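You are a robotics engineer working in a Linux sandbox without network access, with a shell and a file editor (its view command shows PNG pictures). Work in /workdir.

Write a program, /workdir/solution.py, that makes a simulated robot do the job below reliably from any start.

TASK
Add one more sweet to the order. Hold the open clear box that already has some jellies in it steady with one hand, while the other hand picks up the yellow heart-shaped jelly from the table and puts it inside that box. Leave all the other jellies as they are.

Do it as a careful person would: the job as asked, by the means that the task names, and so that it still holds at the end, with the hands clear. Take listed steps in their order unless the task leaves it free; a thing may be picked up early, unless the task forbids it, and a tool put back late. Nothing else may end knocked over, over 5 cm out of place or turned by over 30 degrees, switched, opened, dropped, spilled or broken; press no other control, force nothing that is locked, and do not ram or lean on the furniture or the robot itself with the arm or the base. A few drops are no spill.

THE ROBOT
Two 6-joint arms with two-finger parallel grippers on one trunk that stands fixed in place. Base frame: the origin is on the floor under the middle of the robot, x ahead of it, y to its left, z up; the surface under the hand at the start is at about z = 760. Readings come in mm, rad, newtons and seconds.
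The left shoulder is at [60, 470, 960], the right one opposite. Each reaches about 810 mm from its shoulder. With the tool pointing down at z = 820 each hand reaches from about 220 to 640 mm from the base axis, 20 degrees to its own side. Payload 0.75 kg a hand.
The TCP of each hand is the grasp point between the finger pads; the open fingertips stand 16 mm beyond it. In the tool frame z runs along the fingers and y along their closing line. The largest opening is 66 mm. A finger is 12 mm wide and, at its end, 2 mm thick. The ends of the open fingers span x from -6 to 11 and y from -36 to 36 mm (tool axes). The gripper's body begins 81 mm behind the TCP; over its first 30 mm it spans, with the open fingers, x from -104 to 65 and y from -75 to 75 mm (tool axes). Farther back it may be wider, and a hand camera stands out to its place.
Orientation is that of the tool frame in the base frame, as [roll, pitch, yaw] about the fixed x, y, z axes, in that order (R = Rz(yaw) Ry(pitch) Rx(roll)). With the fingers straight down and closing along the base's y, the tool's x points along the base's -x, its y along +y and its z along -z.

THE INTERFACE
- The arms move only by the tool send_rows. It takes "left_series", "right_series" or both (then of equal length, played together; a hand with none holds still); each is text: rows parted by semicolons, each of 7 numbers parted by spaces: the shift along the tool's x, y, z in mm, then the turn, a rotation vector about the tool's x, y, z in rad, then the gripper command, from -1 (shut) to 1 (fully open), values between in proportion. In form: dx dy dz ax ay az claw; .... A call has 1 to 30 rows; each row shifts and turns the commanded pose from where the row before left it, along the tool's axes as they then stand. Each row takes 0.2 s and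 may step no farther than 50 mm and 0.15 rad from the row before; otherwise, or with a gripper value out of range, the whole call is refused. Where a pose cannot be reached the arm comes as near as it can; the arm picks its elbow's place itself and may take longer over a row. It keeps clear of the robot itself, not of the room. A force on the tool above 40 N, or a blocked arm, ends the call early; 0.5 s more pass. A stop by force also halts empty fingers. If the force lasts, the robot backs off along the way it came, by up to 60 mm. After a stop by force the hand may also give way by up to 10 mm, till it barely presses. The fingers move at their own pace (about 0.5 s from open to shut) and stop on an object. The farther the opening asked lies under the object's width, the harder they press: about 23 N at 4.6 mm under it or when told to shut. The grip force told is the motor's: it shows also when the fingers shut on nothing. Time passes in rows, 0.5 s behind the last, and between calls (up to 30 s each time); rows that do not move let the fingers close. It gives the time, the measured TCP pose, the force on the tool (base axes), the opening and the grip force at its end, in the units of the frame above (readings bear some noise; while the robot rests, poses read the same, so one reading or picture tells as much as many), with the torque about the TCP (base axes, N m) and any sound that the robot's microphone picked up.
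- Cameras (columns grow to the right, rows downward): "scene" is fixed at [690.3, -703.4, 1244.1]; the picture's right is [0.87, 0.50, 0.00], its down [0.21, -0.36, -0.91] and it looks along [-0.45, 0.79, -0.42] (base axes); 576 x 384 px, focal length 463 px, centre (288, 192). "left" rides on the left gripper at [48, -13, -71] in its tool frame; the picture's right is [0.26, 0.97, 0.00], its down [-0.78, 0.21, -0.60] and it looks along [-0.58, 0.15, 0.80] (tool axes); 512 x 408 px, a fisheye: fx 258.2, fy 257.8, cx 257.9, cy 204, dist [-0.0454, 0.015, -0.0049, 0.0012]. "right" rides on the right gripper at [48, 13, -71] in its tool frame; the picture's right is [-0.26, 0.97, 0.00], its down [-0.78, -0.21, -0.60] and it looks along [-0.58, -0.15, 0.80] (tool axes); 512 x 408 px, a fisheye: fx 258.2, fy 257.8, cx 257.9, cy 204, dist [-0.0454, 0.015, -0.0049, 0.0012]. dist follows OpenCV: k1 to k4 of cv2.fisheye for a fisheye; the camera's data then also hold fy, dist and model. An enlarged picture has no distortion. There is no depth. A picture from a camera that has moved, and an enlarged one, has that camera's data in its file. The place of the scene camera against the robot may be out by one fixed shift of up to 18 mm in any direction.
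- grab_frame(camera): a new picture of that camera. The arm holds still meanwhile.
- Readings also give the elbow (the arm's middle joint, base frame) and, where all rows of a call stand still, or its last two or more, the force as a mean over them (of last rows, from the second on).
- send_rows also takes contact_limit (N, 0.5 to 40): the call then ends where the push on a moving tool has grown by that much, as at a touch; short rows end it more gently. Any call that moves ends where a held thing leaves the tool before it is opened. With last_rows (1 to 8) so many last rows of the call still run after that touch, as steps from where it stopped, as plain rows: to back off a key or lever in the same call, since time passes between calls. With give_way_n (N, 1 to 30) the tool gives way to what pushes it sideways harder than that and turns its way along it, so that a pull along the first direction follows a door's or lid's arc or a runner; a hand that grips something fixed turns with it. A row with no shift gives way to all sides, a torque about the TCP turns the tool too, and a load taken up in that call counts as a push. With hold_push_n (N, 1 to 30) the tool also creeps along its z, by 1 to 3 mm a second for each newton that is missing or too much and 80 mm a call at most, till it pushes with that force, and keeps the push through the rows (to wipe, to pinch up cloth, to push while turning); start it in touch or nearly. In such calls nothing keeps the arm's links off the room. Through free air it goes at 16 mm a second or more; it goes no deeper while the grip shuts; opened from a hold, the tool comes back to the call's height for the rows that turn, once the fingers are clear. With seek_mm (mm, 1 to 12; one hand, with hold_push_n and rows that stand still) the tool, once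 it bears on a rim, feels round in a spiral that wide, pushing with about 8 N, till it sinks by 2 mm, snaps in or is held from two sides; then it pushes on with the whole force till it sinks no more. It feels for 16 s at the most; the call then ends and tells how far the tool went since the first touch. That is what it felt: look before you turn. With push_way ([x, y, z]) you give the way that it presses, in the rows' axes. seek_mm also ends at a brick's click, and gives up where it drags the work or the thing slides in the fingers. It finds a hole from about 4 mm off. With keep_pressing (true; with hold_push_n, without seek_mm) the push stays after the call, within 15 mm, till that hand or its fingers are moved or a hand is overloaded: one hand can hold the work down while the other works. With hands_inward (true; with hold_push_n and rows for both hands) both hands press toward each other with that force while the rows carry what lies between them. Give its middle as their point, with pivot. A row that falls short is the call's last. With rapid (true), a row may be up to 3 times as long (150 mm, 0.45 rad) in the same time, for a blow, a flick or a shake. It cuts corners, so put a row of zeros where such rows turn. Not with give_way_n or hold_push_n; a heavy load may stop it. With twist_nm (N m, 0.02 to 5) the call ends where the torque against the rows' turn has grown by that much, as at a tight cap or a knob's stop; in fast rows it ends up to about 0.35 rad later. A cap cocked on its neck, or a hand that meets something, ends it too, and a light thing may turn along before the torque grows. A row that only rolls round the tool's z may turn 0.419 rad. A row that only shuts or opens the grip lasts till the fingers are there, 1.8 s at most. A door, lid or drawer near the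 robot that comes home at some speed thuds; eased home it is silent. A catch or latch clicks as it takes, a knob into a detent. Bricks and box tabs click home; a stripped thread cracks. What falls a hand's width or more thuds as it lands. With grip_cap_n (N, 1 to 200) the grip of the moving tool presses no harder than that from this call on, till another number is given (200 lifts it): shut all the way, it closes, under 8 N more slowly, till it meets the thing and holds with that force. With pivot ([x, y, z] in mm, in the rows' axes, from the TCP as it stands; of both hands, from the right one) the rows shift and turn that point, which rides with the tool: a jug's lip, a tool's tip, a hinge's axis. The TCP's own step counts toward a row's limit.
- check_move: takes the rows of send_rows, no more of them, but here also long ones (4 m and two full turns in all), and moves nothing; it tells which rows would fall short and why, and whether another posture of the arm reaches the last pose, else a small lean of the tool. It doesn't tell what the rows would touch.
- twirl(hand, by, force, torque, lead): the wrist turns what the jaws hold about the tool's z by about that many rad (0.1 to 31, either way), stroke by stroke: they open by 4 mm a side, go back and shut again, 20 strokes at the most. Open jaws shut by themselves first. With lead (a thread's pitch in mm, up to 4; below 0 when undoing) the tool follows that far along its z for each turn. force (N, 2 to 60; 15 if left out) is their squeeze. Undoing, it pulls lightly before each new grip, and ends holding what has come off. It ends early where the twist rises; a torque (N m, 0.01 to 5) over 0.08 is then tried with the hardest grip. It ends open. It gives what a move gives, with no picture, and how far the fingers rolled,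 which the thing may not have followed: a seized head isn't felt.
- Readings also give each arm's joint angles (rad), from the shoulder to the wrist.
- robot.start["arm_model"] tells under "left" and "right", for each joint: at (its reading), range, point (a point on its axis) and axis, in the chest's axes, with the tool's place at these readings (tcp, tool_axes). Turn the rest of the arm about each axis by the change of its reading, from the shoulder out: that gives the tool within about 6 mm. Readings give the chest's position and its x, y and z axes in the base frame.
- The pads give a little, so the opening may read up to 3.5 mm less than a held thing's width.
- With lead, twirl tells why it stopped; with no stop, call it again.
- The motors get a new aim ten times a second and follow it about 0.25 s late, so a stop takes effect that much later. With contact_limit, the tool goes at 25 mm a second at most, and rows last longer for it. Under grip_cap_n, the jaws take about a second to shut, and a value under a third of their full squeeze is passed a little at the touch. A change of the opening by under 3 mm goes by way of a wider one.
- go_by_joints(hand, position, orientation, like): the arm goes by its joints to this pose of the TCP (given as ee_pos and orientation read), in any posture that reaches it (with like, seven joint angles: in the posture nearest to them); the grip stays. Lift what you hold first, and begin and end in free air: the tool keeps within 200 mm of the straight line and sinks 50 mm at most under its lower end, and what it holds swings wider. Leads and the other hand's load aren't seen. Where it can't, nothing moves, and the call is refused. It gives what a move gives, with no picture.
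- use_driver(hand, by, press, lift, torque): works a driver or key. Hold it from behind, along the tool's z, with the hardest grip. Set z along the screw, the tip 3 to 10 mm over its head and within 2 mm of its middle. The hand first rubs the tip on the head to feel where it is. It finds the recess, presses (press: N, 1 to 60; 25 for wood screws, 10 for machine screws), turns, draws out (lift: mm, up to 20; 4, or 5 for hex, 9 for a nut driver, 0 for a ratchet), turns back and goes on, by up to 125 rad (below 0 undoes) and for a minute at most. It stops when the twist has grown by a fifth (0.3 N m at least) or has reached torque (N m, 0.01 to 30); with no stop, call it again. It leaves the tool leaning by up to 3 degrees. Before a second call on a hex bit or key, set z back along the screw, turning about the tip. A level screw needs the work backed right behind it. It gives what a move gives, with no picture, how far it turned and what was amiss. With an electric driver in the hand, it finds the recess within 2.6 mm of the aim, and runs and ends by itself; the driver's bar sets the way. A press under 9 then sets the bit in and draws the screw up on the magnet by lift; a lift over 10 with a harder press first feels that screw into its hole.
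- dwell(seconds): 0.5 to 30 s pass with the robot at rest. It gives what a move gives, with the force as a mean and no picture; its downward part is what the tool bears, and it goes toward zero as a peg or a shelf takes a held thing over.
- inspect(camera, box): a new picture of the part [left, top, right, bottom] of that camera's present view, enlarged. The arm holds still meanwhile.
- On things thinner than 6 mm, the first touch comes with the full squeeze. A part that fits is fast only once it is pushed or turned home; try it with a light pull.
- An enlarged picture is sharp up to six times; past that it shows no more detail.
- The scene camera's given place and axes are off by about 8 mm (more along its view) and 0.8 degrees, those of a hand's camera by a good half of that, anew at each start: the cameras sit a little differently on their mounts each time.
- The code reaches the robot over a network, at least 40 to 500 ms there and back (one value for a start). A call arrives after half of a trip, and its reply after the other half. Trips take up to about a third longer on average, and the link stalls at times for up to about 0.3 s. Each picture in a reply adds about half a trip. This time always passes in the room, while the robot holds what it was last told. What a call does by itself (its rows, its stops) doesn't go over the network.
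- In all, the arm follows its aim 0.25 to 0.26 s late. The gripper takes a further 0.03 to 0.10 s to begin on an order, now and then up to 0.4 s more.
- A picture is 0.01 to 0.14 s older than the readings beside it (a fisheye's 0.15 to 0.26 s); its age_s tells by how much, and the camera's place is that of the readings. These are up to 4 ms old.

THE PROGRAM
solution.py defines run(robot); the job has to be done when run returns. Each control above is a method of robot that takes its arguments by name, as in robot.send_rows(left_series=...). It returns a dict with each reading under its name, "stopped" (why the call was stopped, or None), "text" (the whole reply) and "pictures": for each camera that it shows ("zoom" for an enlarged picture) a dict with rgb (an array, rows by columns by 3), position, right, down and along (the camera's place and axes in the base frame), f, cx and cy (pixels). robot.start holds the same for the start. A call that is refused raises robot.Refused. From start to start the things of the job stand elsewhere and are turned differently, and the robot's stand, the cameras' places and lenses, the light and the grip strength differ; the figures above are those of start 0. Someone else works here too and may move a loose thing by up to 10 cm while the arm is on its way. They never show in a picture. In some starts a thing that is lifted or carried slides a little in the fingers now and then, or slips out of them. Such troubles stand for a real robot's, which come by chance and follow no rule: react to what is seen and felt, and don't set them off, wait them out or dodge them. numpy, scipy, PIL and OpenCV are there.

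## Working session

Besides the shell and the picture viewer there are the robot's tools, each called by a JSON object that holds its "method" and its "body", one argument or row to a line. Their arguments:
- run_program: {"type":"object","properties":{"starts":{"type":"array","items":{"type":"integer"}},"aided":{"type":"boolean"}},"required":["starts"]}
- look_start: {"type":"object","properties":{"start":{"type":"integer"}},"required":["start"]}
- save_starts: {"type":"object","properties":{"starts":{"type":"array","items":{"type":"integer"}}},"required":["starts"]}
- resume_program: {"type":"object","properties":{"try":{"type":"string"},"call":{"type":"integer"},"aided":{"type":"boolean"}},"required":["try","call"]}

Start 0 reads:
clock: 0.0
left_ee_pos: [276.1, 88.9, 1060.9]
left_orientation: [3.129, -0.007, -3.142]
left_contact_force: [-0.1, 0.5, -0.4]
left_moment: [0.0, -0.01, 0.02]
left_finger_gap: 66.0
left_gripper_force: 0.0
left_joint angles: [1.054, 0.288, 0.0, 1.183, 0.0, 1.684, 1.054]
left_elbow: [130.0, 346.0, 1230.9]
right_ee_pos: [311.6, -168.3, 1113.4]
right_orientation: [-3.134, -0.007, -3.14]
right_contact_force: [-0.9, 0.0, 0.3]
right_moment: [-0.04, 0.02, 0.0]
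right_finger_gap: 66.0
right_gripper_force: 0.1
right_joint angles: [0.874, 0.145, 0.0, 1.208, 0.002, 1.799, 0.873]
right_elbow: [125.0, -392.1, 1248.1]
chest position: [0.0, -0.0, 960.1]
chest axes: [[1.0, 0.0, 0.0], [0.0, 1.0, 0.0], [0.0, 0.0, 1.0]]
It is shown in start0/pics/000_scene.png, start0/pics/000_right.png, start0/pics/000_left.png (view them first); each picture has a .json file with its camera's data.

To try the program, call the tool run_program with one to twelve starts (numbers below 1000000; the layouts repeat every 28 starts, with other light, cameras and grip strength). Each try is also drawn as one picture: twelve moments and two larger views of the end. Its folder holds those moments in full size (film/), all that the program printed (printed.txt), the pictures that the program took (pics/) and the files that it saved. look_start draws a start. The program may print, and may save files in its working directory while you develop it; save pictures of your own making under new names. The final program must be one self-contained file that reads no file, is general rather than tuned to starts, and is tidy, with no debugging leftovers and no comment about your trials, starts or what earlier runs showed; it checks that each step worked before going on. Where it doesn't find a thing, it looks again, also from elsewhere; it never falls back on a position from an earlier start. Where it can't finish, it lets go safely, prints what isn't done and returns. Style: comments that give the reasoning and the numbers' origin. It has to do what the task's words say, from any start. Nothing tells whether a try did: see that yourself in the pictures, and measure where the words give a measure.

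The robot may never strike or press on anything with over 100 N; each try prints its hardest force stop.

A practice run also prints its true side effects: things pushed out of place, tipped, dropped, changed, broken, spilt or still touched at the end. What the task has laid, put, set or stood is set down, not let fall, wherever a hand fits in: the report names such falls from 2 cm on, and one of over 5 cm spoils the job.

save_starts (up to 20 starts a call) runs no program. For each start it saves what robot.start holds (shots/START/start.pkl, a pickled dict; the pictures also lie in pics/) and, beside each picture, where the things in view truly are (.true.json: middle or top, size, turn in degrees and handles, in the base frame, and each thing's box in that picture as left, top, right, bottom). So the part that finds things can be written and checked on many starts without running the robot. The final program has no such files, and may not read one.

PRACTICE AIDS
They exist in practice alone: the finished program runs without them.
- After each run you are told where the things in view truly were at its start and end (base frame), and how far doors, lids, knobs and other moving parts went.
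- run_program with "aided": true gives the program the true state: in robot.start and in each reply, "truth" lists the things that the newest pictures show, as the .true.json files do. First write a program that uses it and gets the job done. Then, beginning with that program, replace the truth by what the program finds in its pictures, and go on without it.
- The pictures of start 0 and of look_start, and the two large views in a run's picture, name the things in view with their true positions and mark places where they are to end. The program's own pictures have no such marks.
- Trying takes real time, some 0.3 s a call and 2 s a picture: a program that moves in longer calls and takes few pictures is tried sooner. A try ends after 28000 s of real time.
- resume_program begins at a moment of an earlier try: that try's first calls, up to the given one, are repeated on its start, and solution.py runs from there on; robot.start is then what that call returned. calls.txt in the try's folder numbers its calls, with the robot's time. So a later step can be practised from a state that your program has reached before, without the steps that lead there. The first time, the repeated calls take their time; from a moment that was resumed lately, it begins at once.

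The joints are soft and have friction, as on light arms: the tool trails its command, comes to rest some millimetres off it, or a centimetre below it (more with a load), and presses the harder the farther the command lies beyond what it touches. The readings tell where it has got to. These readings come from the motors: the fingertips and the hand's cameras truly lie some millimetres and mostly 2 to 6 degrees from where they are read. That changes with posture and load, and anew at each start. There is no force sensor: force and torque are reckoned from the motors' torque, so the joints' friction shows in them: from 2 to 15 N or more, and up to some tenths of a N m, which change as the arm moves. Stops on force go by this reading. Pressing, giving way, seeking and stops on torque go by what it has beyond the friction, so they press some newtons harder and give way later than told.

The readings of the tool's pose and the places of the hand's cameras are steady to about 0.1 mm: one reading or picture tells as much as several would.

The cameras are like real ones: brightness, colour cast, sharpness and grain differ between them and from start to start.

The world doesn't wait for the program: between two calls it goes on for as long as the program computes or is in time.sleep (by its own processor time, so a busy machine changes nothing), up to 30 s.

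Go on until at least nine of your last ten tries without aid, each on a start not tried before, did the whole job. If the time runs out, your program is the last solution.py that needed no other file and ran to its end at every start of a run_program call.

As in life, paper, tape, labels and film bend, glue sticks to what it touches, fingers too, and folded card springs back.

```bash
cd /workdir && ls -laR . | head -50 && cat start0/pics/*.json; nproc; free -g; python3 -c "import cv2, numpy, scipy; print(cv2.__version__, numpy.__version__, scipy.__version__)"; pip list 2>/dev/null
```

```text
.:
total 16
drwxr-xr-x  4 agent agent 4096 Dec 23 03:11 .
drwxr-xr-x 22 root  root  4096 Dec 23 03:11 ..
drwxr-xr-x  2 agent agent 4096 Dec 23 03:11 pics
drwxr-xr-x  3 agent agent 4096 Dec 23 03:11 start0

./pics:
total 8
drwxr-xr-x 2 agent agent 4096 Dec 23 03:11 .
drwxr-xr-x 4 agent agent 4096 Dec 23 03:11 ..

./start0:
total 12
drwxr-xr-x 3 agent agent 4096 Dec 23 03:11 .
drwxr-xr-x 4 agent agent 4096 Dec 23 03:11 ..
drwxr-xr-x 2 agent agent 4096 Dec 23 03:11 pics

./start0/pics:
total 948
drwxr-xr-x 2 agent agent   4096 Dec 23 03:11 .
drwxr-xr-x 3 agent agent   4096 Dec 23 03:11 ..
-rw-r--r-- 1 agent agent    268 Jan  1  1970 000_left.json
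-rw-r--r-- 1 agent agent 284689 Jan  1  1970 000_left.png
-rw-r--r-- 1 agent agent    275 Jan  1  1970 000_right.json
-rw-r--r-- 1 agent agent 282330 Jan  1  1970 000_right.png
-rw-r--r-- 1 agent agent    194 Jan  1  1970 000_scene.json
-rw-r--r-- 1 agent agent 378968 Jan  1  1970 000_scene.png
{"position": [228.9, 75.6, 1132.2], "right": [-0.256, 0.9666, 0.0133], "down": [0.7796, 0.1984, 0.5941], "along": [0.5715, 0.1624, -0.8043], "f": 258.2, "cx": 257.9, "cy": 204.0, "fy": 257.8, "dist": [-0.0454, 0.015, -0.0049, 0.0012], "model": "fisheye", "age_s": 0.2}{"position": [263.9, -154.5, 1184.3], "right": [0.2539, 0.9672, -0.0089], "down": [0.7804, -0.1994, 0.5926], "along": [0.5713, -0.1574, -0.8055], "f": 258.2, "cx": 257.9, "cy": 204.0, "fy": 257.8, "dist": [-0.0454, 0.015, -0.0049, 0.0012], "model": "fisheye", "age_s": 0.189}{"position": [690.3, -703.4, 1244.1], "right": [0.8688, 0.4952, 0.0], "down": [0.2061, -0.3616, -0.9093], "along": [-0.4503, 0.79, -0.4162], "f": 463.4, "cx": 288.0, "cy": 192.0, "age_s": 0.079}2
               total        used        free      shared  buff/cache   available
Mem:               3           0           3           0           0           3
Swap:              0           0           0
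4.12.0 2.3.5 1.16.1
```

View /workdir/start0/pics/000_scene.png

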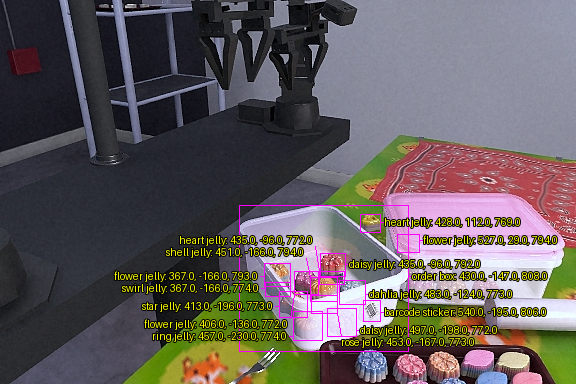

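View /workdir/start0/pics/000_right.png

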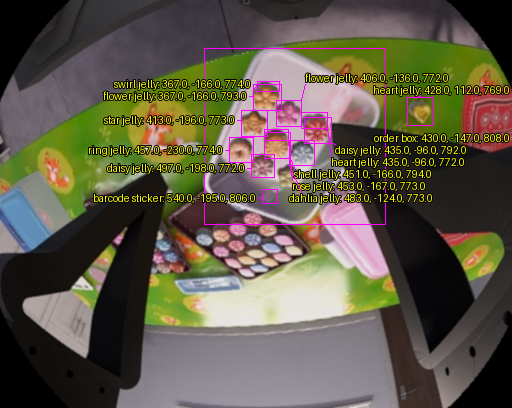

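View /workdir/start0/pics/000_left.png

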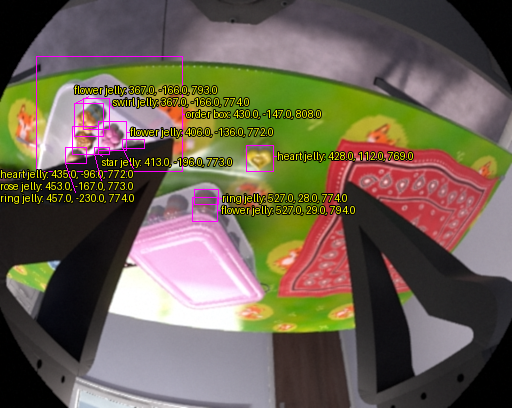

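{"method": "save_starts", "body": {
  "starts": [0,1,2,3,4,5,6,7,8,9,10,11,12,13,14,15,16,17,18,19]
}}

```text
shots/0: start.pkl, pics/000_scene.true.json, pics/000_right.true.json, pics/000_left.true.json
shots/1: start.pkl, pics/000_scene.true.json, pics/000_right.true.json, pics/000_left.true.json
shots/2: start.pkl, pics/000_scene.true.json, pics/000_right.true.json, pics/000_left.true.json
shots/3: start.pkl, pics/000_scene.true.json, pics/000_right.true.json, pics/000_left.true.json
shots/4: start.pkl, pics/000_scene.true.json, pics/000_right.true.json, pics/000_left.true.json
shots/5: start.pkl, pics/000_scene.true.json, pics/000_right.true.json, pics/000_left.true.json
shots/6: start.pkl, pics/000_scene.true.json, pics/000_right.true.json, pics/000_left.true.json
shots/7: start.pkl, pics/000_scene.true.json, pics/000_right.true.json, pics/000_left.true.json
shots/8: start.pkl, pics/000_scene.true.json, pics/000_right.true.json, pics/000_left.true.json
shots/9: start.pkl, pics/000_scene.true.json, pics/000_right.true.json, pics/000_left.true.json
shots/10: start.pkl, pics/000_scene.true.json, pics/000_right.true.json, pics/000_left.true.json
shots/11: start.pkl, pics/000_scene.true.json, pics/000_right.true.json, pics/000_left.true.json
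shots/12: start.pkl, pics/000_scene.true.json, pics/000_right.true.json, pics/000_left.true.json
shots/13: start.pkl, pics/000_scene.true.json, pics/000_right.true.json, pics/000_left.true.json
shots/14: start.pkl, pics/000_scene.true.json, pics/000_right.true.json, pics/000_left.true.json
shots/15: start.pkl, pics/000_scene.true.json, pics/000_right.true.json, pics/000_left.true.json
shots/16: start.pkl, pics/000_scene.true.json, pics/000_right.true.json, pics/000_left.true.json
shots/17: start.pkl, pics/000_scene.true.json, pics/000_right.true.json, pics/000_left.true.json
shots/18: start.pkl, pics/000_scene.true.json, pics/000_right.true.json, pics/000_left.true.json
shots/19: start.pkl, pics/000_scene.true.json, pics/000_right.true.json, pics/000_left.true.json
```

```bash
cd /workdir && ls -la shots/0 shots/0/pics && python3 -c "
import json,pickle
for c in ['scene','right','left']:
    print(c)
    d=json.load(open(f'shots/0/pics/000_{c}.true.json'))
    if isinstance(d,dict):
        for k,v in d.items(): print(k,v)
    else:
        for v in d: print(v)
s=pickle.load(open('shots/0/start.pkl','rb'))
for k,v in s.items():
    if k=='pictures':
        for c,p in v.items(): print(c,{a:(b if a!='rgb' else b.shape) for a,b in p.items()})
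    else: print(k,repr(v))
"
```

```text
shots/0:
total 1892
drwxr-xr-x  3 agent agent    4096 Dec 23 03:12 .
drwxr-xr-x 22 agent agent    4096 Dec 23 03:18 ..
drwxr-xr-x  2 agent agent    4096 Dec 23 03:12 pics
-rw-r--r--  1 agent agent 1921795 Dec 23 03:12 start.pkl

shots/0/pics:
total 960
drwxr-xr-x 2 agent agent   4096 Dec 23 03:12 .
drwxr-xr-x 3 agent agent   4096 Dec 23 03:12 ..
-rw-r--r-- 1 agent agent    268 Jan  1  1970 000_left.json
-rw-r--r-- 1 agent agent 285326 Jan  1  1970 000_left.png
-rw-r--r-- 1 agent agent   3162 Jan  1  1970 000_left.true.json
-rw-r--r-- 1 agent agent    275 Jan  1  1970 000_right.json
-rw-r--r-- 1 agent agent 280028 Jan  1  1970 000_right.png
-rw-r--r-- 1 agent agent   3255 Jan  1  1970 000_right.true.json
-rw-r--r-- 1 agent agent    194 Jan  1  1970 000_scene.json
-rw-r--r-- 1 agent agent 378528 Jan  1  1970 000_scene.png
-rw-r--r-- 1 agent agent   3289 Jan  1  1970 000_scene.true.json
scene
time_s 0.0
things [{'name': 'order box', 'centre': [430.0, -147.0, 808.0], 'size': [189.0, 251.0, 96.0], 'yaw': 55.0, 'tilt': 0, 'foot_top_z': [760.0, 856.0], 'box': [239, 205, 408, 351]}, {'name': 'heart jelly', 'centre': [428.0, 112.0, 769.0], 'corners': [[411.0, 103.0, 761.0], [425.0, 90.0, 760.0], [449.0, 114.0, 766.0], [421.0, 132.0, 760.0]], 'top_z': 782.0, 'box': [360, 214, 380, 232]}, {'name': 'flower jelly', 'centre': [367.0, -166.0, 793.0], 'corners': [[347.0, -165.0, 790.0], [374.0, -185.0, 784.0], [387.0, -160.0, 785.0], [367.0, -146.0, 791.0]], 'top_z': 807.0, 'box': [264, 263, 290, 286]}, {'name': 'swirl jelly', 'centre': [367.0, -166.0, 774.0], 'corners': [[346.0, -166.0, 769.0], [367.0, -187.0, 769.0], [388.0, -166.0, 769.0], [367.0, -146.0, 769.0]], 'top_z': 784.0, 'box': [265, 282, 290, 296]}, {'name': 'shell jelly', 'centre':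 [451.0, -166.0, 794.0], 'corners': [[432.0, -166.0, 786.0], [452.0, -186.0, 791.0], [471.0, -172.0, 791.0], [452.0, -146.0, 791.0]], 'top_z': 808.0, 'box': [310, 277, 337, 301]}, {'name': 'daisy jelly', 'centre': [435.0, -96.0, 792.0], 'corners': [[416.0, -96.0, 788.0], [442.0, -116.0, 784.0], [455.0, -90.0, 787.0], [435.0, -76.0, 790.0]], 'top_z': 806.0, 'box': [320, 253, 345, 276]}, {'name': 'flower jelly', 'centre': [406.0, -136.0, 772.0], 'corners': [[386.0, -130.0, 764.0], [399.0, -156.0, 763.0], [427.0, -135.0, 769.0], [406.0, -116.0, 769.0]], 'top_z': 786.0, 'box': [294, 271, 318, 294]}, {'name': 'star jelly', 'centre': [413.0, -196.0, 773.0], 'corners': [[396.0, -198.0, 771.0], [405.0, -216.0, 764.0], [431.0, -198.0, 771.0], [413.0, -175.0, 770.0]], 'top_z': 786.0, 'box': [279, 291, 307, 317]}, {'name': 'heart jelly', 'centre': [435.0, -96.0, 772.0], 'corners': [[417.0, -104.0, 763.0], [430.0, -117.0, 763.0], [456.0, -96.0, 769.0], [430.0, -75.0, 763.0]], 'top_z': 784.0, 'box': [319, 271, 344, 284]}, {'name': 'rose jelly', 'centre': [453.0, -167.0, 773.0], 'corners': [[433.0, -160.0, 764.0], [447.0, -186.0, 764.0], [473.0, -172.0, 764.0], [459.0, -147.0, 764.0]], 'top_z': 786.0, 'box': [311, 295, 337, 313]}, {'name': 'flower jelly', 'centre': [527.0, 29.0, 794.0], 'corners': [[508.0, 30.0, 791.0], [534.0, 9.0, 785.0], [547.0, 35.0, 786.0], [527.0, 49.0, 791.0]], 'top_z': 808.0, 'box': [397, 234, 419, 252]}, {'name': 'ring jelly', 'centre': [457.0, -230.0, 774.0], 'corners': [[437.0, -224.0, 764.0], [457.0, -251.0, 769.0], [477.0, -237.0, 764.0], [457.0, -210.0, 769.0]], 'top_z': 785.0, 'box': [293, 311, 322, 340]}, {'name': 'dahlia jelly', 'centre': [483.0, -124.0, 773.0], 'corners': [[464.0, -119.0, 765.0], [478.0, -143.0, 765.0], [503.0, -129.0, 765.0], [488.0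, -105.0, 765.0]], 'top_z': 787.0, 'box': [339, 280, 365, 304]}, {'name': 'barcode sticker', 'centre': [540.0, -195.0, 806.0], 'size': [36.0, 17.0, 0.0], 'yaw': 62.0, 'tilt': 94, 'foot_top_z': [787.0, 826.0], 'box': [363, 300, 380, 321]}, {'name': 'ring jelly', 'centre': [527.0, 28.0, 774.0], 'corners': [[508.0, 34.0, 764.0], [527.0, 8.0, 769.0], [547.0, 22.0, 764.0], [527.0, 49.0, 769.0]], 'top_z': 785.0}, {'name': 'daisy jelly', 'centre': [497.0, -198.0, 772.0], 'corners': [[477.0, -198.0, 769.0], [504.0, -219.0, 764.0], [517.0, -193.0, 764.0], [493.0, -180.0, 765.0]], 'top_z': 786.0, 'box': [327, 308, 356, 336]}]
right
time_s 0.0
things [{'name': 'order box', 'centre': [430.0, -147.0, 808.0], 'size': [189.0, 251.0, 96.0], 'yaw': 55.0, 'tilt': 0, 'foot_top_z': [760.0, 856.0], 'box': [204, 48, 385, 224]}, {'name': 'heart jelly', 'centre': [428.0, 112.0, 769.0], 'corners': [[411.0, 103.0, 761.0], [425.0, 90.0, 760.0], [449.0, 114.0, 766.0], [421.0, 132.0, 760.0]], 'top_z': 782.0, 'box': [407, 97, 433, 125]}, {'name': 'flower jelly', 'centre': [367.0, -166.0, 793.0], 'corners': [[347.0, -165.0, 790.0], [374.0, -185.0, 784.0], [387.0, -160.0, 785.0], [367.0, -146.0, 791.0]], 'top_z': 807.0, 'box': [253, 84, 281, 110]}, {'name': 'swirl jelly', 'centre': [367.0, -166.0, 774.0], 'corners': [[346.0, -166.0, 769.0], [367.0, -187.0, 769.0], [388.0, -166.0, 769.0], [367.0, -146.0, 769.0]], 'top_z': 784.0, 'box': [257, 81, 279, 91]}, {'name': 'shell jelly', 'centre': [451.0, -166.0, 794.0], 'corners': [[432.0, -166.0, 786.0], [452.0, -186.0, 791.0], [471.0, -172.0, 791.0], [452.0, -146.0, 791.0]], 'top_z': 808.0, 'box': [264, 132, 290, 158]}, {'name': 'daisy jelly', 'centre': [435.0, -96.0, 792.0], 'corners': [[416.0, -96.0, 788.0], [442.0, -116.0, 784.0], [455.0, -90.0, 787.0], [435.0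, -76.0, 790.0]], 'top_z': 806.0, 'box': [304, 117, 331, 143]}, {'name': 'flower jelly', 'centre': [406.0, -136.0, 772.0], 'corners': [[386.0, -130.0, 764.0], [399.0, -156.0, 763.0], [427.0, -135.0, 769.0], [406.0, -116.0, 769.0]], 'top_z': 786.0, 'box': [276, 100, 301, 126]}, {'name': 'star jelly', 'centre': [413.0, -196.0, 773.0], 'corners': [[396.0, -198.0, 771.0], [405.0, -216.0, 764.0], [431.0, -198.0, 771.0], [413.0, -175.0, 770.0]], 'top_z': 786.0, 'box': [241, 110, 267, 136]}, {'name': 'heart jelly', 'centre': [435.0, -96.0, 772.0], 'corners': [[417.0, -104.0, 763.0], [430.0, -117.0, 763.0], [456.0, -96.0, 769.0], [430.0, -75.0, 763.0]], 'top_z': 784.0, 'box': [301, 112, 327, 128]}, {'name': 'rose jelly', 'centre': [453.0, -167.0, 773.0], 'corners': [[433.0, -160.0, 764.0], [447.0, -186.0, 764.0], [473.0, -172.0, 764.0], [459.0, -147.0, 764.0]], 'top_z': 786.0, 'box': [264, 129, 288, 140]}, {'name': 'flower jelly', 'centre': [527.0, 29.0, 794.0], 'corners': [[508.0, 30.0, 791.0], [534.0, 9.0, 785.0], [547.0, 35.0, 786.0], [527.0, 49.0, 791.0]], 'top_z': 808.0}, {'name': 'ring jelly', 'centre': [457.0, -230.0, 774.0], 'corners': [[437.0, -224.0, 764.0], [457.0, -251.0, 769.0], [477.0, -237.0, 764.0], [457.0, -210.0, 769.0]], 'top_z': 785.0, 'box': [229, 137, 253, 162]}, {'name': 'dahlia jelly', 'centre': [483.0, -124.0, 773.0], 'corners': [[464.0, -119.0, 765.0], [478.0, -143.0, 765.0], [503.0, -129.0, 765.0], [488.0, -105.0, 765.0]], 'top_z': 787.0, 'box': [289, 140, 314, 165]}, {'name': 'barcode sticker', 'centre': [540.0, -195.0, 806.0], 'size': [36.0, 17.0, 0.0], 'yaw': 62.0, 'tilt': 94, 'foot_top_z': [787.0, 826.0], 'box': [262, 189, 277, 203]}, {'name': 'ring jelly', 'centre': [527.0, 28.0, 774.0], 'corners': [[508.0, 34.0, 764.0], [527.0, 8.0, 769.0], [547.0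, 22.0, 764.0], [527.0, 49.0, 769.0]], 'top_z': 785.0}, {'name': 'daisy jelly', 'centre': [497.0, -198.0, 772.0], 'corners': [[477.0, -198.0, 769.0], [504.0, -219.0, 764.0], [517.0, -193.0, 764.0], [493.0, -180.0, 765.0]], 'top_z': 786.0, 'box': [251, 154, 274, 177]}]
left
time_s 0.0
things [{'name': 'order box', 'centre': [430.0, -147.0, 808.0], 'size': [189.0, 251.0, 96.0], 'yaw': 55.0, 'tilt': 0, 'foot_top_z': [760.0, 856.0], 'box': [36, 56, 182, 171]}, {'name': 'heart jelly', 'centre': [428.0, 112.0, 769.0], 'corners': [[411.0, 103.0, 761.0], [425.0, 90.0, 760.0], [449.0, 114.0, 766.0], [421.0, 132.0, 760.0]], 'top_z': 782.0, 'box': [246, 145, 273, 171]}, {'name': 'flower jelly', 'centre': [367.0, -166.0, 793.0], 'corners': [[347.0, -165.0, 790.0], [374.0, -185.0, 784.0], [387.0, -160.0, 785.0], [367.0, -146.0, 791.0]], 'top_z': 807.0, 'box': [74, 103, 103, 136]}, {'name': 'swirl jelly', 'centre': [367.0, -166.0, 774.0], 'corners': [[346.0, -166.0, 769.0], [367.0, -187.0, 769.0], [388.0, -166.0, 769.0], [367.0, -146.0, 769.0]], 'top_z': 784.0, 'box': [83, 98, 109, 129]}, {'name': 'shell jelly', 'centre': [451.0, -166.0, 794.0], 'corners': [[432.0, -166.0, 786.0], [452.0, -186.0, 791.0], [471.0, -172.0, 791.0], [452.0, -146.0, 791.0]], 'top_z': 808.0}, {'name': 'daisy jelly', 'centre': [435.0, -96.0, 792.0], 'corners': [[416.0, -96.0, 788.0], [442.0, -116.0, 784.0], [455.0, -90.0, 787.0], [435.0, -76.0, 790.0]], 'top_z': 806.0}, {'name': 'flower jelly', 'centre': [406.0, -136.0, 772.0], 'corners': [[386.0, -130.0, 764.0], [399.0, -156.0, 763.0], [427.0, -135.0, 769.0], [406.0, -116.0, 769.0]], 'top_z': 786.0, 'box': [98, 121, 126, 150]}, {'name': 'star jelly', 'centre': [413.0, -196.0, 773.0], 'corners': [[396.0, -198.0, 771.0], [405.0, -216.0, 764.0], [431.0, -198.0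, 771.0], [413.0, -175.0, 770.0]], 'top_z': 786.0, 'box': [72, 126, 98, 154]}, {'name': 'heart jelly', 'centre': [435.0, -96.0, 772.0], 'corners': [[417.0, -104.0, 763.0], [430.0, -117.0, 763.0], [456.0, -96.0, 769.0], [430.0, -75.0, 763.0]], 'top_z': 784.0, 'box': [122, 139, 144, 148]}, {'name': 'rose jelly', 'centre': [453.0, -167.0, 773.0], 'corners': [[433.0, -160.0, 764.0], [447.0, -186.0, 764.0], [473.0, -172.0, 764.0], [459.0, -147.0, 764.0]], 'top_z': 786.0, 'box': [94, 147, 109, 154]}, {'name': 'flower jelly', 'centre': [527.0, 29.0, 794.0], 'corners': [[508.0, 30.0, 791.0], [534.0, 9.0, 785.0], [547.0, 35.0, 786.0], [527.0, 49.0, 791.0]], 'top_z': 808.0, 'box': [192, 197, 217, 221]}, {'name': 'ring jelly', 'centre': [457.0, -230.0, 774.0], 'corners': [[437.0, -224.0, 764.0], [457.0, -251.0, 769.0], [477.0, -237.0, 764.0], [457.0, -210.0, 769.0]], 'top_z': 785.0, 'box': [65, 147, 86, 163]}, {'name': 'dahlia jelly', 'centre': [483.0, -124.0, 773.0], 'corners': [[464.0, -119.0, 765.0], [478.0, -143.0, 765.0], [503.0, -129.0, 765.0], [488.0, -105.0, 765.0]], 'top_z': 787.0}, {'name': 'barcode sticker', 'centre': [540.0, -195.0, 806.0], 'size': [36.0, 17.0, 0.0], 'yaw': 62.0, 'tilt': 94, 'foot_top_z': [787.0, 826.0]}, {'name': 'ring jelly', 'centre': [527.0, 28.0, 774.0], 'corners': [[508.0, 34.0, 764.0], [527.0, 8.0, 769.0], [547.0, 22.0, 764.0], [527.0, 49.0, 769.0]], 'top_z': 785.0, 'box': [194, 189, 218, 204]}, {'name': 'daisy jelly', 'centre': [497.0, -198.0, 772.0], 'corners': [[477.0, -198.0, 769.0], [504.0, -219.0, 764.0], [517.0, -193.0, 764.0], [493.0, -180.0, 765.0]], 'top_z': 786.0}]
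stopped None
text 'clock: 0.0\nleft_ee_pos: [276.1, 88.9, 1060.9]\nleft_orientation: [3.129, -0.007, -3.142]\nleft_contact_force: [-0.1, 0.5, -0.4]\nleft_moment: [0.0, -0.01, 0.02]\nleft_finger_gap: 66.0\nleft_gripper_force: 0.0\nleft_joint angles: [1.054, 0.288, 0.0, 1.183, 0.0, 1.684, 1.054]\nleft_elbow: [130.0, 346.0, 1230.9]\nright_ee_pos: [311.6, -168.3, 1113.4]\nright_orientation: [-3.134, -0.007, -3.14]\nright_contact_force: [-0.9, 0.0, 0.3]\nright_moment: [-0.04, 0.02, 0.0]\nright_finger_gap: 66.0\nright_gripper_force: 0.1\nright_joint angles: [0.874, 0.145, 0.0, 1.208, 0.002, 1.799, 0.873]\nright_elbow: [125.0, -392.1, 1248.1]\nchest position: [0.0, -0.0, 960.1]\nchest axes: [[1.0, 0.0, 0.0], [0.0, 1.0, 0.0], [0.0, 0.0, 1.0]]'
clock 0.0
left_ee_pos [276.1, 88.9, 1060.9]
left_orientation [3.129, -0.007, -3.142]
left_contact_force [-0.1, 0.5, -0.4]
left_moment [0.0, -0.01, 0.02]
left_finger_gap 66.0
left_gripper_force 0.0
left_joint angles [1.054, 0.288, 0.0, 1.183, 0.0, 1.684, 1.054]
left_elbow [130.0, 346.0, 1230.9]
right_ee_pos [311.6, -168.3, 1113.4]
right_orientation [-3.134, -0.007, -3.14]
right_contact_force [-0.9, 0.0, 0.3]
right_moment [-0.04, 0.02, 0.0]
right_finger_gap 66.0
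right_gripper_force 0.1
right_joint angles [0.874, 0.145, 0.0, 1.208, 0.002, 1.799, 0.873]
right_elbow [125.0, -392.1, 1248.1]
chest position [0.0, -0.0, 960.1]
chest axes [[1.0, 0.0, 0.0], [0.0, 1.0, 0.0], [0.0, 0.0, 1.0]]
scene {'position': array([ 690.3, -703.4, 1244.1]), 'right': array([0.8688, 0.4952, 0.    ]), 'down': array([ 0.2061, -0.3616, -0.9093]), 'along': array([-0.4503,  0.79  , -0.4162]), 'f': 463.4, 'cx': 288.0, 'cy': 192.0, 'age_s': 0.079, 'rgb': (384, 576, 3)}
right {'position': array([ 263.9, -154.5, 1184.3]), 'right': array([ 0.2539,  0.9672, -0.0089]), 'down': array([ 0.7804, -0.1994,  0.5926]), 'along': array([ 0.5713, -0.1574, -0.8055]), 'f': 258.2, 'cx': 257.9, 'cy': 204.0, 'fy': 257.8, 'dist': array([-0.0454,  0.015 , -0.0049,  0.0012]), 'model': 'fisheye', 'age_s': 0.189, 'rgb': (408, 512, 3)}
left {'position': array([ 228.9,   75.6, 1132.2]), 'right': array([-0.256 ,  0.9666,  0.0133]), 'down': array([0.7796, 0.1984, 0.5941]), 'along': array([ 0.5715,  0.1624, -0.8043]), 'f': 258.2, 'cx': 257.9, 'cy': 204.0, 'fy': 257.8, 'dist': array([-0.0454,  0.015 , -0.0049,  0.0012]), 'model': 'fisheye', 'age_s': 0.2, 'rgb': (408, 512, 3)}
arm_model {'left': {'at': [1.0547, 0.28798, 0.0, 1.18298, 0.00052, 1.68477, 1.05366], 'range': [[-3.05433, 3.05433], [-1.81514, 1.22173], [0.0, 0.0], [0.03491, 3.10669], [-3.05433, 3.05433], [-1.8326, 2.19911], [-3.05433, 3.05433]], 'point': [[60.0, 470.0, -48.0], [60.0, 470.0, 0.0], [60.0, 470.0, 0.0], [130.2, 346.2, 270.7], [228.4, 173.2, 290.7], [277.5, 86.6, 300.7], [276.8, 87.9, 195.9]], 'axis': [[0.0, 0.0, -1.0], [0.8697, 0.4935, 0.0], [0.0, 0.0, 0.0], [0.8697, 0.4935, 0.0], [-0.491, 0.8654, -0.0998], [0.8698, 0.4935, -0.0006], [0.0074, -0.0119, 0.9999]], 'slides': [False, False, False, False, False, False, False],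 'tcp': [276.1, 89.0, 100.9], 'tool_axes': [[-1.0, 0.0003, 0.0066], [0.0004, 0.9999, 0.0119], [-0.0066, 0.0119, -0.9999]]}, 'right': {'at': [0.87511, 0.14469, 0.0, 1.20847, 0.00157, 1.79996, 0.87319], 'range': [[-3.05433, 3.05433], [-1.81514, 1.22173], [0.0, 0.0], [0.03491, 3.10669], [-3.05433, 3.05433], [-1.8326, 2.19911], [-3.05433, 3.05433]], 'point': [[60.0, -470.0, -48.1], [60.0, -470.0, 0.0], [60.0, -470.0, 0.0], [125.5, -391.6, 288.3], [250.6, -241.7, 331.5], [313.2, -166.7, 353.1], [312.3, -167.5, 248.3]], 'axis': [[0.0, 0.0, 1.0], [-0.7676, 0.6409, 0.0], [0.0, 0.0, 0.0], [-0.7676, 0.6409, 0.0], [0.6258, 0.7495, 0.216], [-0.7678, 0.6407, 0.0015], [-0.0085, -0.0078, -0.9999]], 'slides': [False, False, False, False, False, False, False], 'tcp': [311.6, -168.3, 153.3], 'tool_axes': [[-1.0, -0.0015, 0.0077], [-0.0015, 1.0, -0.0078], [-0.0077, -0.0078, -0.9999]]}}
```

{"method": "save_starts", "body": {
  "starts": [20,21,22,23,24,25,26,27]
}}

```text
shots/20: start.pkl, pics/000_scene.true.json, pics/000_right.true.json, pics/000_left.true.json
shots/21: start.pkl, pics/000_scene.true.json, pics/000_right.true.json, pics/000_left.true.json
shots/22: start.pkl, pics/000_scene.true.json, pics/000_right.true.json, pics/000_left.true.json
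shots/23: start.pkl, pics/000_scene.true.json, pics/000_right.true.json, pics/000_left.true.json
shots/24: start.pkl, pics/000_scene.true.json, pics/000_right.true.json, pics/000_left.true.json
shots/25: start.pkl, pics/000_scene.true.json, pics/000_right.true.json, pics/000_left.true.json
shots/26: start.pkl, pics/000_scene.true.json, pics/000_right.true.json, pics/000_left.true.json
shots/27: start.pkl, pics/000_scene.true.json, pics/000_right.true.json, pics/000_left.true.json
```

```bash
cd /workdir && mkdir -p dev viz && cat > dev/summ.py <<'E'
import json,pickle,os,numpy as np
for s in sorted(map(int,os.listdir('shots'))):
    T=json.load(open(f'shots/{s}/pics/000_scene.true.json'))['things']
    st=pickle.load(open(f'shots/{s}/start.pkl','rb'))
    b=[t for t in T if t['name']=='order box'][0]
    h=[t for t in T if t['name']=='heart jelly'][0]
    oth=sorted(set(t['name'] for t in T if 'jelly' not in t['name']))
    print(s,b['centre'],b['size'],b['yaw'],b['foot_top_z'],'H',h['centre'],h.get('top_z'),len(T),oth, st['left_ee_pos'],st['right_ee_pos'],st['pictures']['scene']['position'])
E
python3 dev/summ.py
cat > dev/mont.py <<'E'
import sys,pickle,numpy as np,cv2
def row(s):
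    st=pickle.load(open(f'shots/{s}/start.pkl','rb'))
    p=st['pictures']
    a=np.zeros((408,576,3),np.uint8);a[:384]=p['scene']['rgb']
    r=np.hstack([a,p['right']['rgb'],p['left']['rgb']]).copy()
    cv2.putText(r,str(s),(5,25),0,1,(255,255,0),2)
    return r
ss=list(map(int,sys.argv[2:]))
cv2.imwrite(sys.argv[1],np.vstack([row(s) for s in ss])[...,::-1])
E
python3 dev/mont.py viz/m0.png 0 1 2 3; python3 dev/mont.py viz/m1.png 4 5 6 7
```

```text
0 [430.0, -147.0, 808.0] [189.0, 251.0, 96.0] 55.0 [760.0, 856.0] H [428.0, 112.0, 769.0] 782.0 16 ['barcode sticker', 'order box'] [276.1, 88.9, 1060.9] [311.6, -168.3, 1113.4] [ 690.3 -703.4 1244.1]
1 [480.0, -97.0, 808.0] [189.0, 251.0, 96.0] 55.0 [760.0, 856.0] H [382.0, 149.0, 769.0] 782.0 16 ['barcode sticker', 'dessert fork', 'order box'] [276.8, 87.9, 1062.1] [329.3, -130.5, 1041.0] [ 522.5  655.8 1276.4]
2 [480.0, -97.0, 808.0] [189.0, 251.0, 96.0] 55.0 [760.0, 856.0] H [471.0, 228.0, 769.0] 782.0 16 ['barcode sticker', 'dessert fork', 'order box'] [261.4, 126.2, 1104.6] [260.3, -128.0, 1079.5] [ 705.7 -688.8 1171.7]
3 [430.0, -47.0, 808.0] [189.0, 251.0, 96.0] 55.0 [760.0, 856.0] H [343.0, 167.0, 769.0] 782.0 16 ['barcode sticker', 'order box'] [322.3, 147.2, 1041.0] [341.3, -95.5, 1040.6] [-222.1  445.2 1213.9]
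4 [430.0, -147.0, 808.0] [189.0, 251.0, 96.0] 55.0 [760.0, 856.0] H [358.0, 172.0, 769.0] 782.0 16 ['barcode sticker', 'order box'] [269.7, 107.8, 1106.5] [267.0, -114.0, 1100.8] [1113.   -80.5 1147.3]
5 [480.0, -97.0, 808.0] [189.0, 251.0, 96.0] 55.0 [760.0, 856.0] H [462.0, 227.0, 769.0] 782.0 16 ['barcode sticker', 'dessert fork', 'order box'] [267.0, 112.8, 1088.3] [324.0, -143.1, 1041.5] [ 726.8 1034.  1286.8]
6 [430.0, -147.0, 808.0] [189.0, 251.0, 96.0] 55.0 [760.0, 856.0] H [327.0, 136.0, 769.0] 782.0 16 ['box lid', 'order box', 'order box lid'] [345.7, 77.3, 1040.0] [315.0, -161.6, 1112.5] [1058.1  182.1 1141.3]
7 [430.0, -47.0, 808.0] [189.0, 251.0, 96.0] 55.0 [760.0, 856.0] H [392.0, 160.0, 769.0] 782.0 16 ['barcode sticker', 'dessert fork', 'order box'] [301.6, 185.8, 1115.6] [323.3, -145.3, 1041.5] [ 720.5  608.8 1175.7]
8 [480.0, -97.0, 808.0] [189.0, 251.0, 96.0] 55.0 [760.0, 856.0] H [481.0, 179.0, 769.0] 782.0 16 ['barcode sticker', 'dessert fork', 'order box'] [271.0, 104.6, 1062.4] [317.1, -158.1, 1040.9] [ 827.   547.  1259.8]
9 [430.0, -47.0, 808.0] [189.0, 251.0, 96.0] 55.0 [760.0, 856.0] H [403.0, 158.0, 769.0] 782.0 16 ['barcode sticker', 'dessert fork', 'order box'] [313.2, 165.5, 1066.5] [342.0, -92.5, 1039.7] [-319.7  714.7 1398.9]
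10 [430.0, -147.0, 808.0] [189.0, 251.0, 96.0] 55.0 [760.0, 856.0] H [397.0, 137.0, 769.0] 782.0 16 ['box lid', 'order box', 'order box lid'] [346.0, 76.8, 1040.5] [306.7, -176.9, 1083.0] [ 640.2 -763.8 1125.7]
11 [430.0, -147.0, 808.0] [189.0, 251.0, 96.0] 55.0 [760.0, 856.0] H [341.0, 157.0, 769.0] 782.0 16 ['barcode sticker', 'order box', 'order box lid'] [343.5, 88.3, 1040.0] [323.3, -144.5, 1041.2] [ 773.4 -681.4 1185.4]
12 [480.0, -97.0, 808.0] [189.0, 251.0, 96.0] 55.0 [760.0, 856.0] H [380.0, 102.0, 769.0] 782.0 16 ['dessert fork', 'order box', 'order box lid'] [329.5, 130.4, 1040.6] [308.2, -174.4, 1080.3] [ 810.7  539.9 1173.1]
13 [430.0, -97.0, 808.0] [189.0, 251.0, 96.0] 55.0 [760.0, 856.0] H [422.0, 189.0, 769.0] 782.0 16 ['barcode sticker', 'order box'] [316.0, 160.4, 1041.2] [336.5, -109.6, 1040.3] [ 995.7  375.2 1159.8]
14 [430.0, -47.0, 808.0] [189.0, 251.0, 96.0] 55.0 [760.0, 856.0] H [327.0, 170.0, 769.0] 782.0 16 ['barcode sticker', 'dessert fork', 'order box'] [309.1, 172.8, 1111.1] [276.5, -87.2, 1083.5] [ 805.4  518.4 1268. ]
15 [430.0, -147.0, 808.0] [189.0, 251.0, 96.0] 55.0 [760.0, 856.0] H [378.0, 133.0, 769.0] 782.0 16 ['barcode sticker', 'dessert fork', 'order box'] [274.3, 94.7, 1085.8] [359.4, -259.6, 1042.2] [ 994.5  309.8 1169.8]
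16 [430.0, -147.0, 808.0] [189.0, 251.0, 96.0] 55.0 [760.0, 856.0] H [310.0, 199.0, 769.0] 782.0 16 ['barcode sticker', 'order box'] [325.9, 139.4, 1041.1] [320.5, -151.5, 1040.8] [-127.9  558.7 1294. ]
17 [430.0, -97.0, 808.0] [189.0, 251.0, 96.0] 55.0 [760.0, 856.0] H [414.0, 118.0, 769.0] 782.0 16 ['box lid', 'order box', 'order box lid'] [337.1, 108.1, 1040.3] [312.2, -167.5, 1095.7] [ 815.9  504.5 1151.5]
18 [430.0, -47.0, 808.0] [189.0, 251.0, 96.0] 55.0 [760.0, 856.0] H [425.0, 149.0, 769.0] 782.0 16 ['barcode sticker', 'dessert fork', 'order box'] [324.8, 141.6, 1040.7] [320.3, -149.8, 1041.5] [ 853.2 -521.8 1183.9]
19 [430.0, -47.0, 808.0] [189.0, 251.0, 96.0] 55.0 [760.0, 856.0] H [315.0, 195.0, 769.0] 782.0 16 ['barcode sticker', 'dessert fork', 'order box'] [308.9, 173.6, 1072.7] [329.7, -130.3, 1040.6] [ 291.2 -703.4 1281.4]
20 [430.0, -47.0, 808.0] [189.0, 251.0, 96.0] 55.0 [760.0, 856.0] H [353.0, 167.0, 769.0] 782.0 16 ['barcode sticker', 'dessert fork', 'order box'] [269.9, 107.1, 1091.5] [342.2, -90.7, 1040.1] [ 884.9  441.7 1248.6]
21 [480.0, -197.0, 808.0] [189.0, 251.0, 96.0] 55.0 [760.0, 856.0] H [480.0, 140.0, 769.0] 782.0 16 ['barcode sticker', 'dessert fork', 'order box'] [336.0, 111.0, 1040.4] [351.1, -227.1, 1041.6] [ 298.3  997.  1229.7]
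22 [430.0, -147.0, 808.0] [189.0, 251.0, 96.0] 55.0 [760.0, 856.0] H [379.0, 134.0, 769.0] 782.0 16 ['barcode sticker', 'dessert fork', 'order box', 'order box lid'] [331.3, 124.9, 1040.6] [366.6, -256.5, 1087.4] [ 865.7  466.6 1181.8]
23 [430.0, -47.0, 808.0] [189.0, 251.0, 96.0] 55.0 [760.0, 856.0] H [412.0, 184.0, 769.0] 782.0 16 ['barcode sticker', 'dessert fork', 'order box'] [307.5, 176.4, 1069.0] [324.2, -142.6, 1040.9] [ 170.5  704.2 1093.1]
24 [430.0, -47.0, 808.0] [189.0, 251.0, 96.0] 55.0 [760.0, 856.0] H [331.0, 166.0, 769.0] 782.0 16 ['barcode sticker', 'dessert fork', 'order box'] [330.3, 128.0, 1040.5] [337.4, -107.8, 1040.4] [ 953.9 -344.7 1263.3]
25 [480.0, -97.0, 808.0] [189.0, 251.0, 96.0] 55.0 [760.0, 856.0] H [402.0, 187.0, 769.0] 782.0 16 ['barcode sticker', 'dessert fork', 'order box'] [314.1, 164.2, 1064.8] [323.5, -144.5, 1041.5] [ 930.7  893.4 1351.9]
26 [480.0, -47.0, 808.0] [189.0, 251.0, 96.0] 55.0 [760.0, 856.0] H [386.0, 186.0, 769.0] 782.0 16 ['barcode sticker', 'dessert fork', 'order box'] [327.3, 135.4, 1041.3] [322.7, -145.9, 1041.2] [1299.6  565.6 1287.2]
27 [480.0, -97.0, 808.0] [189.0, 251.0, 96.0] 55.0 [760.0, 856.0] H [388.0, 146.0, 769.0] 782.0 16 ['barcode sticker', 'dessert fork', 'order box'] [259.8, 128.1, 1086.8] [364.4, -205.2, 1041.7] [1032.2  261.2 1270.1]
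```

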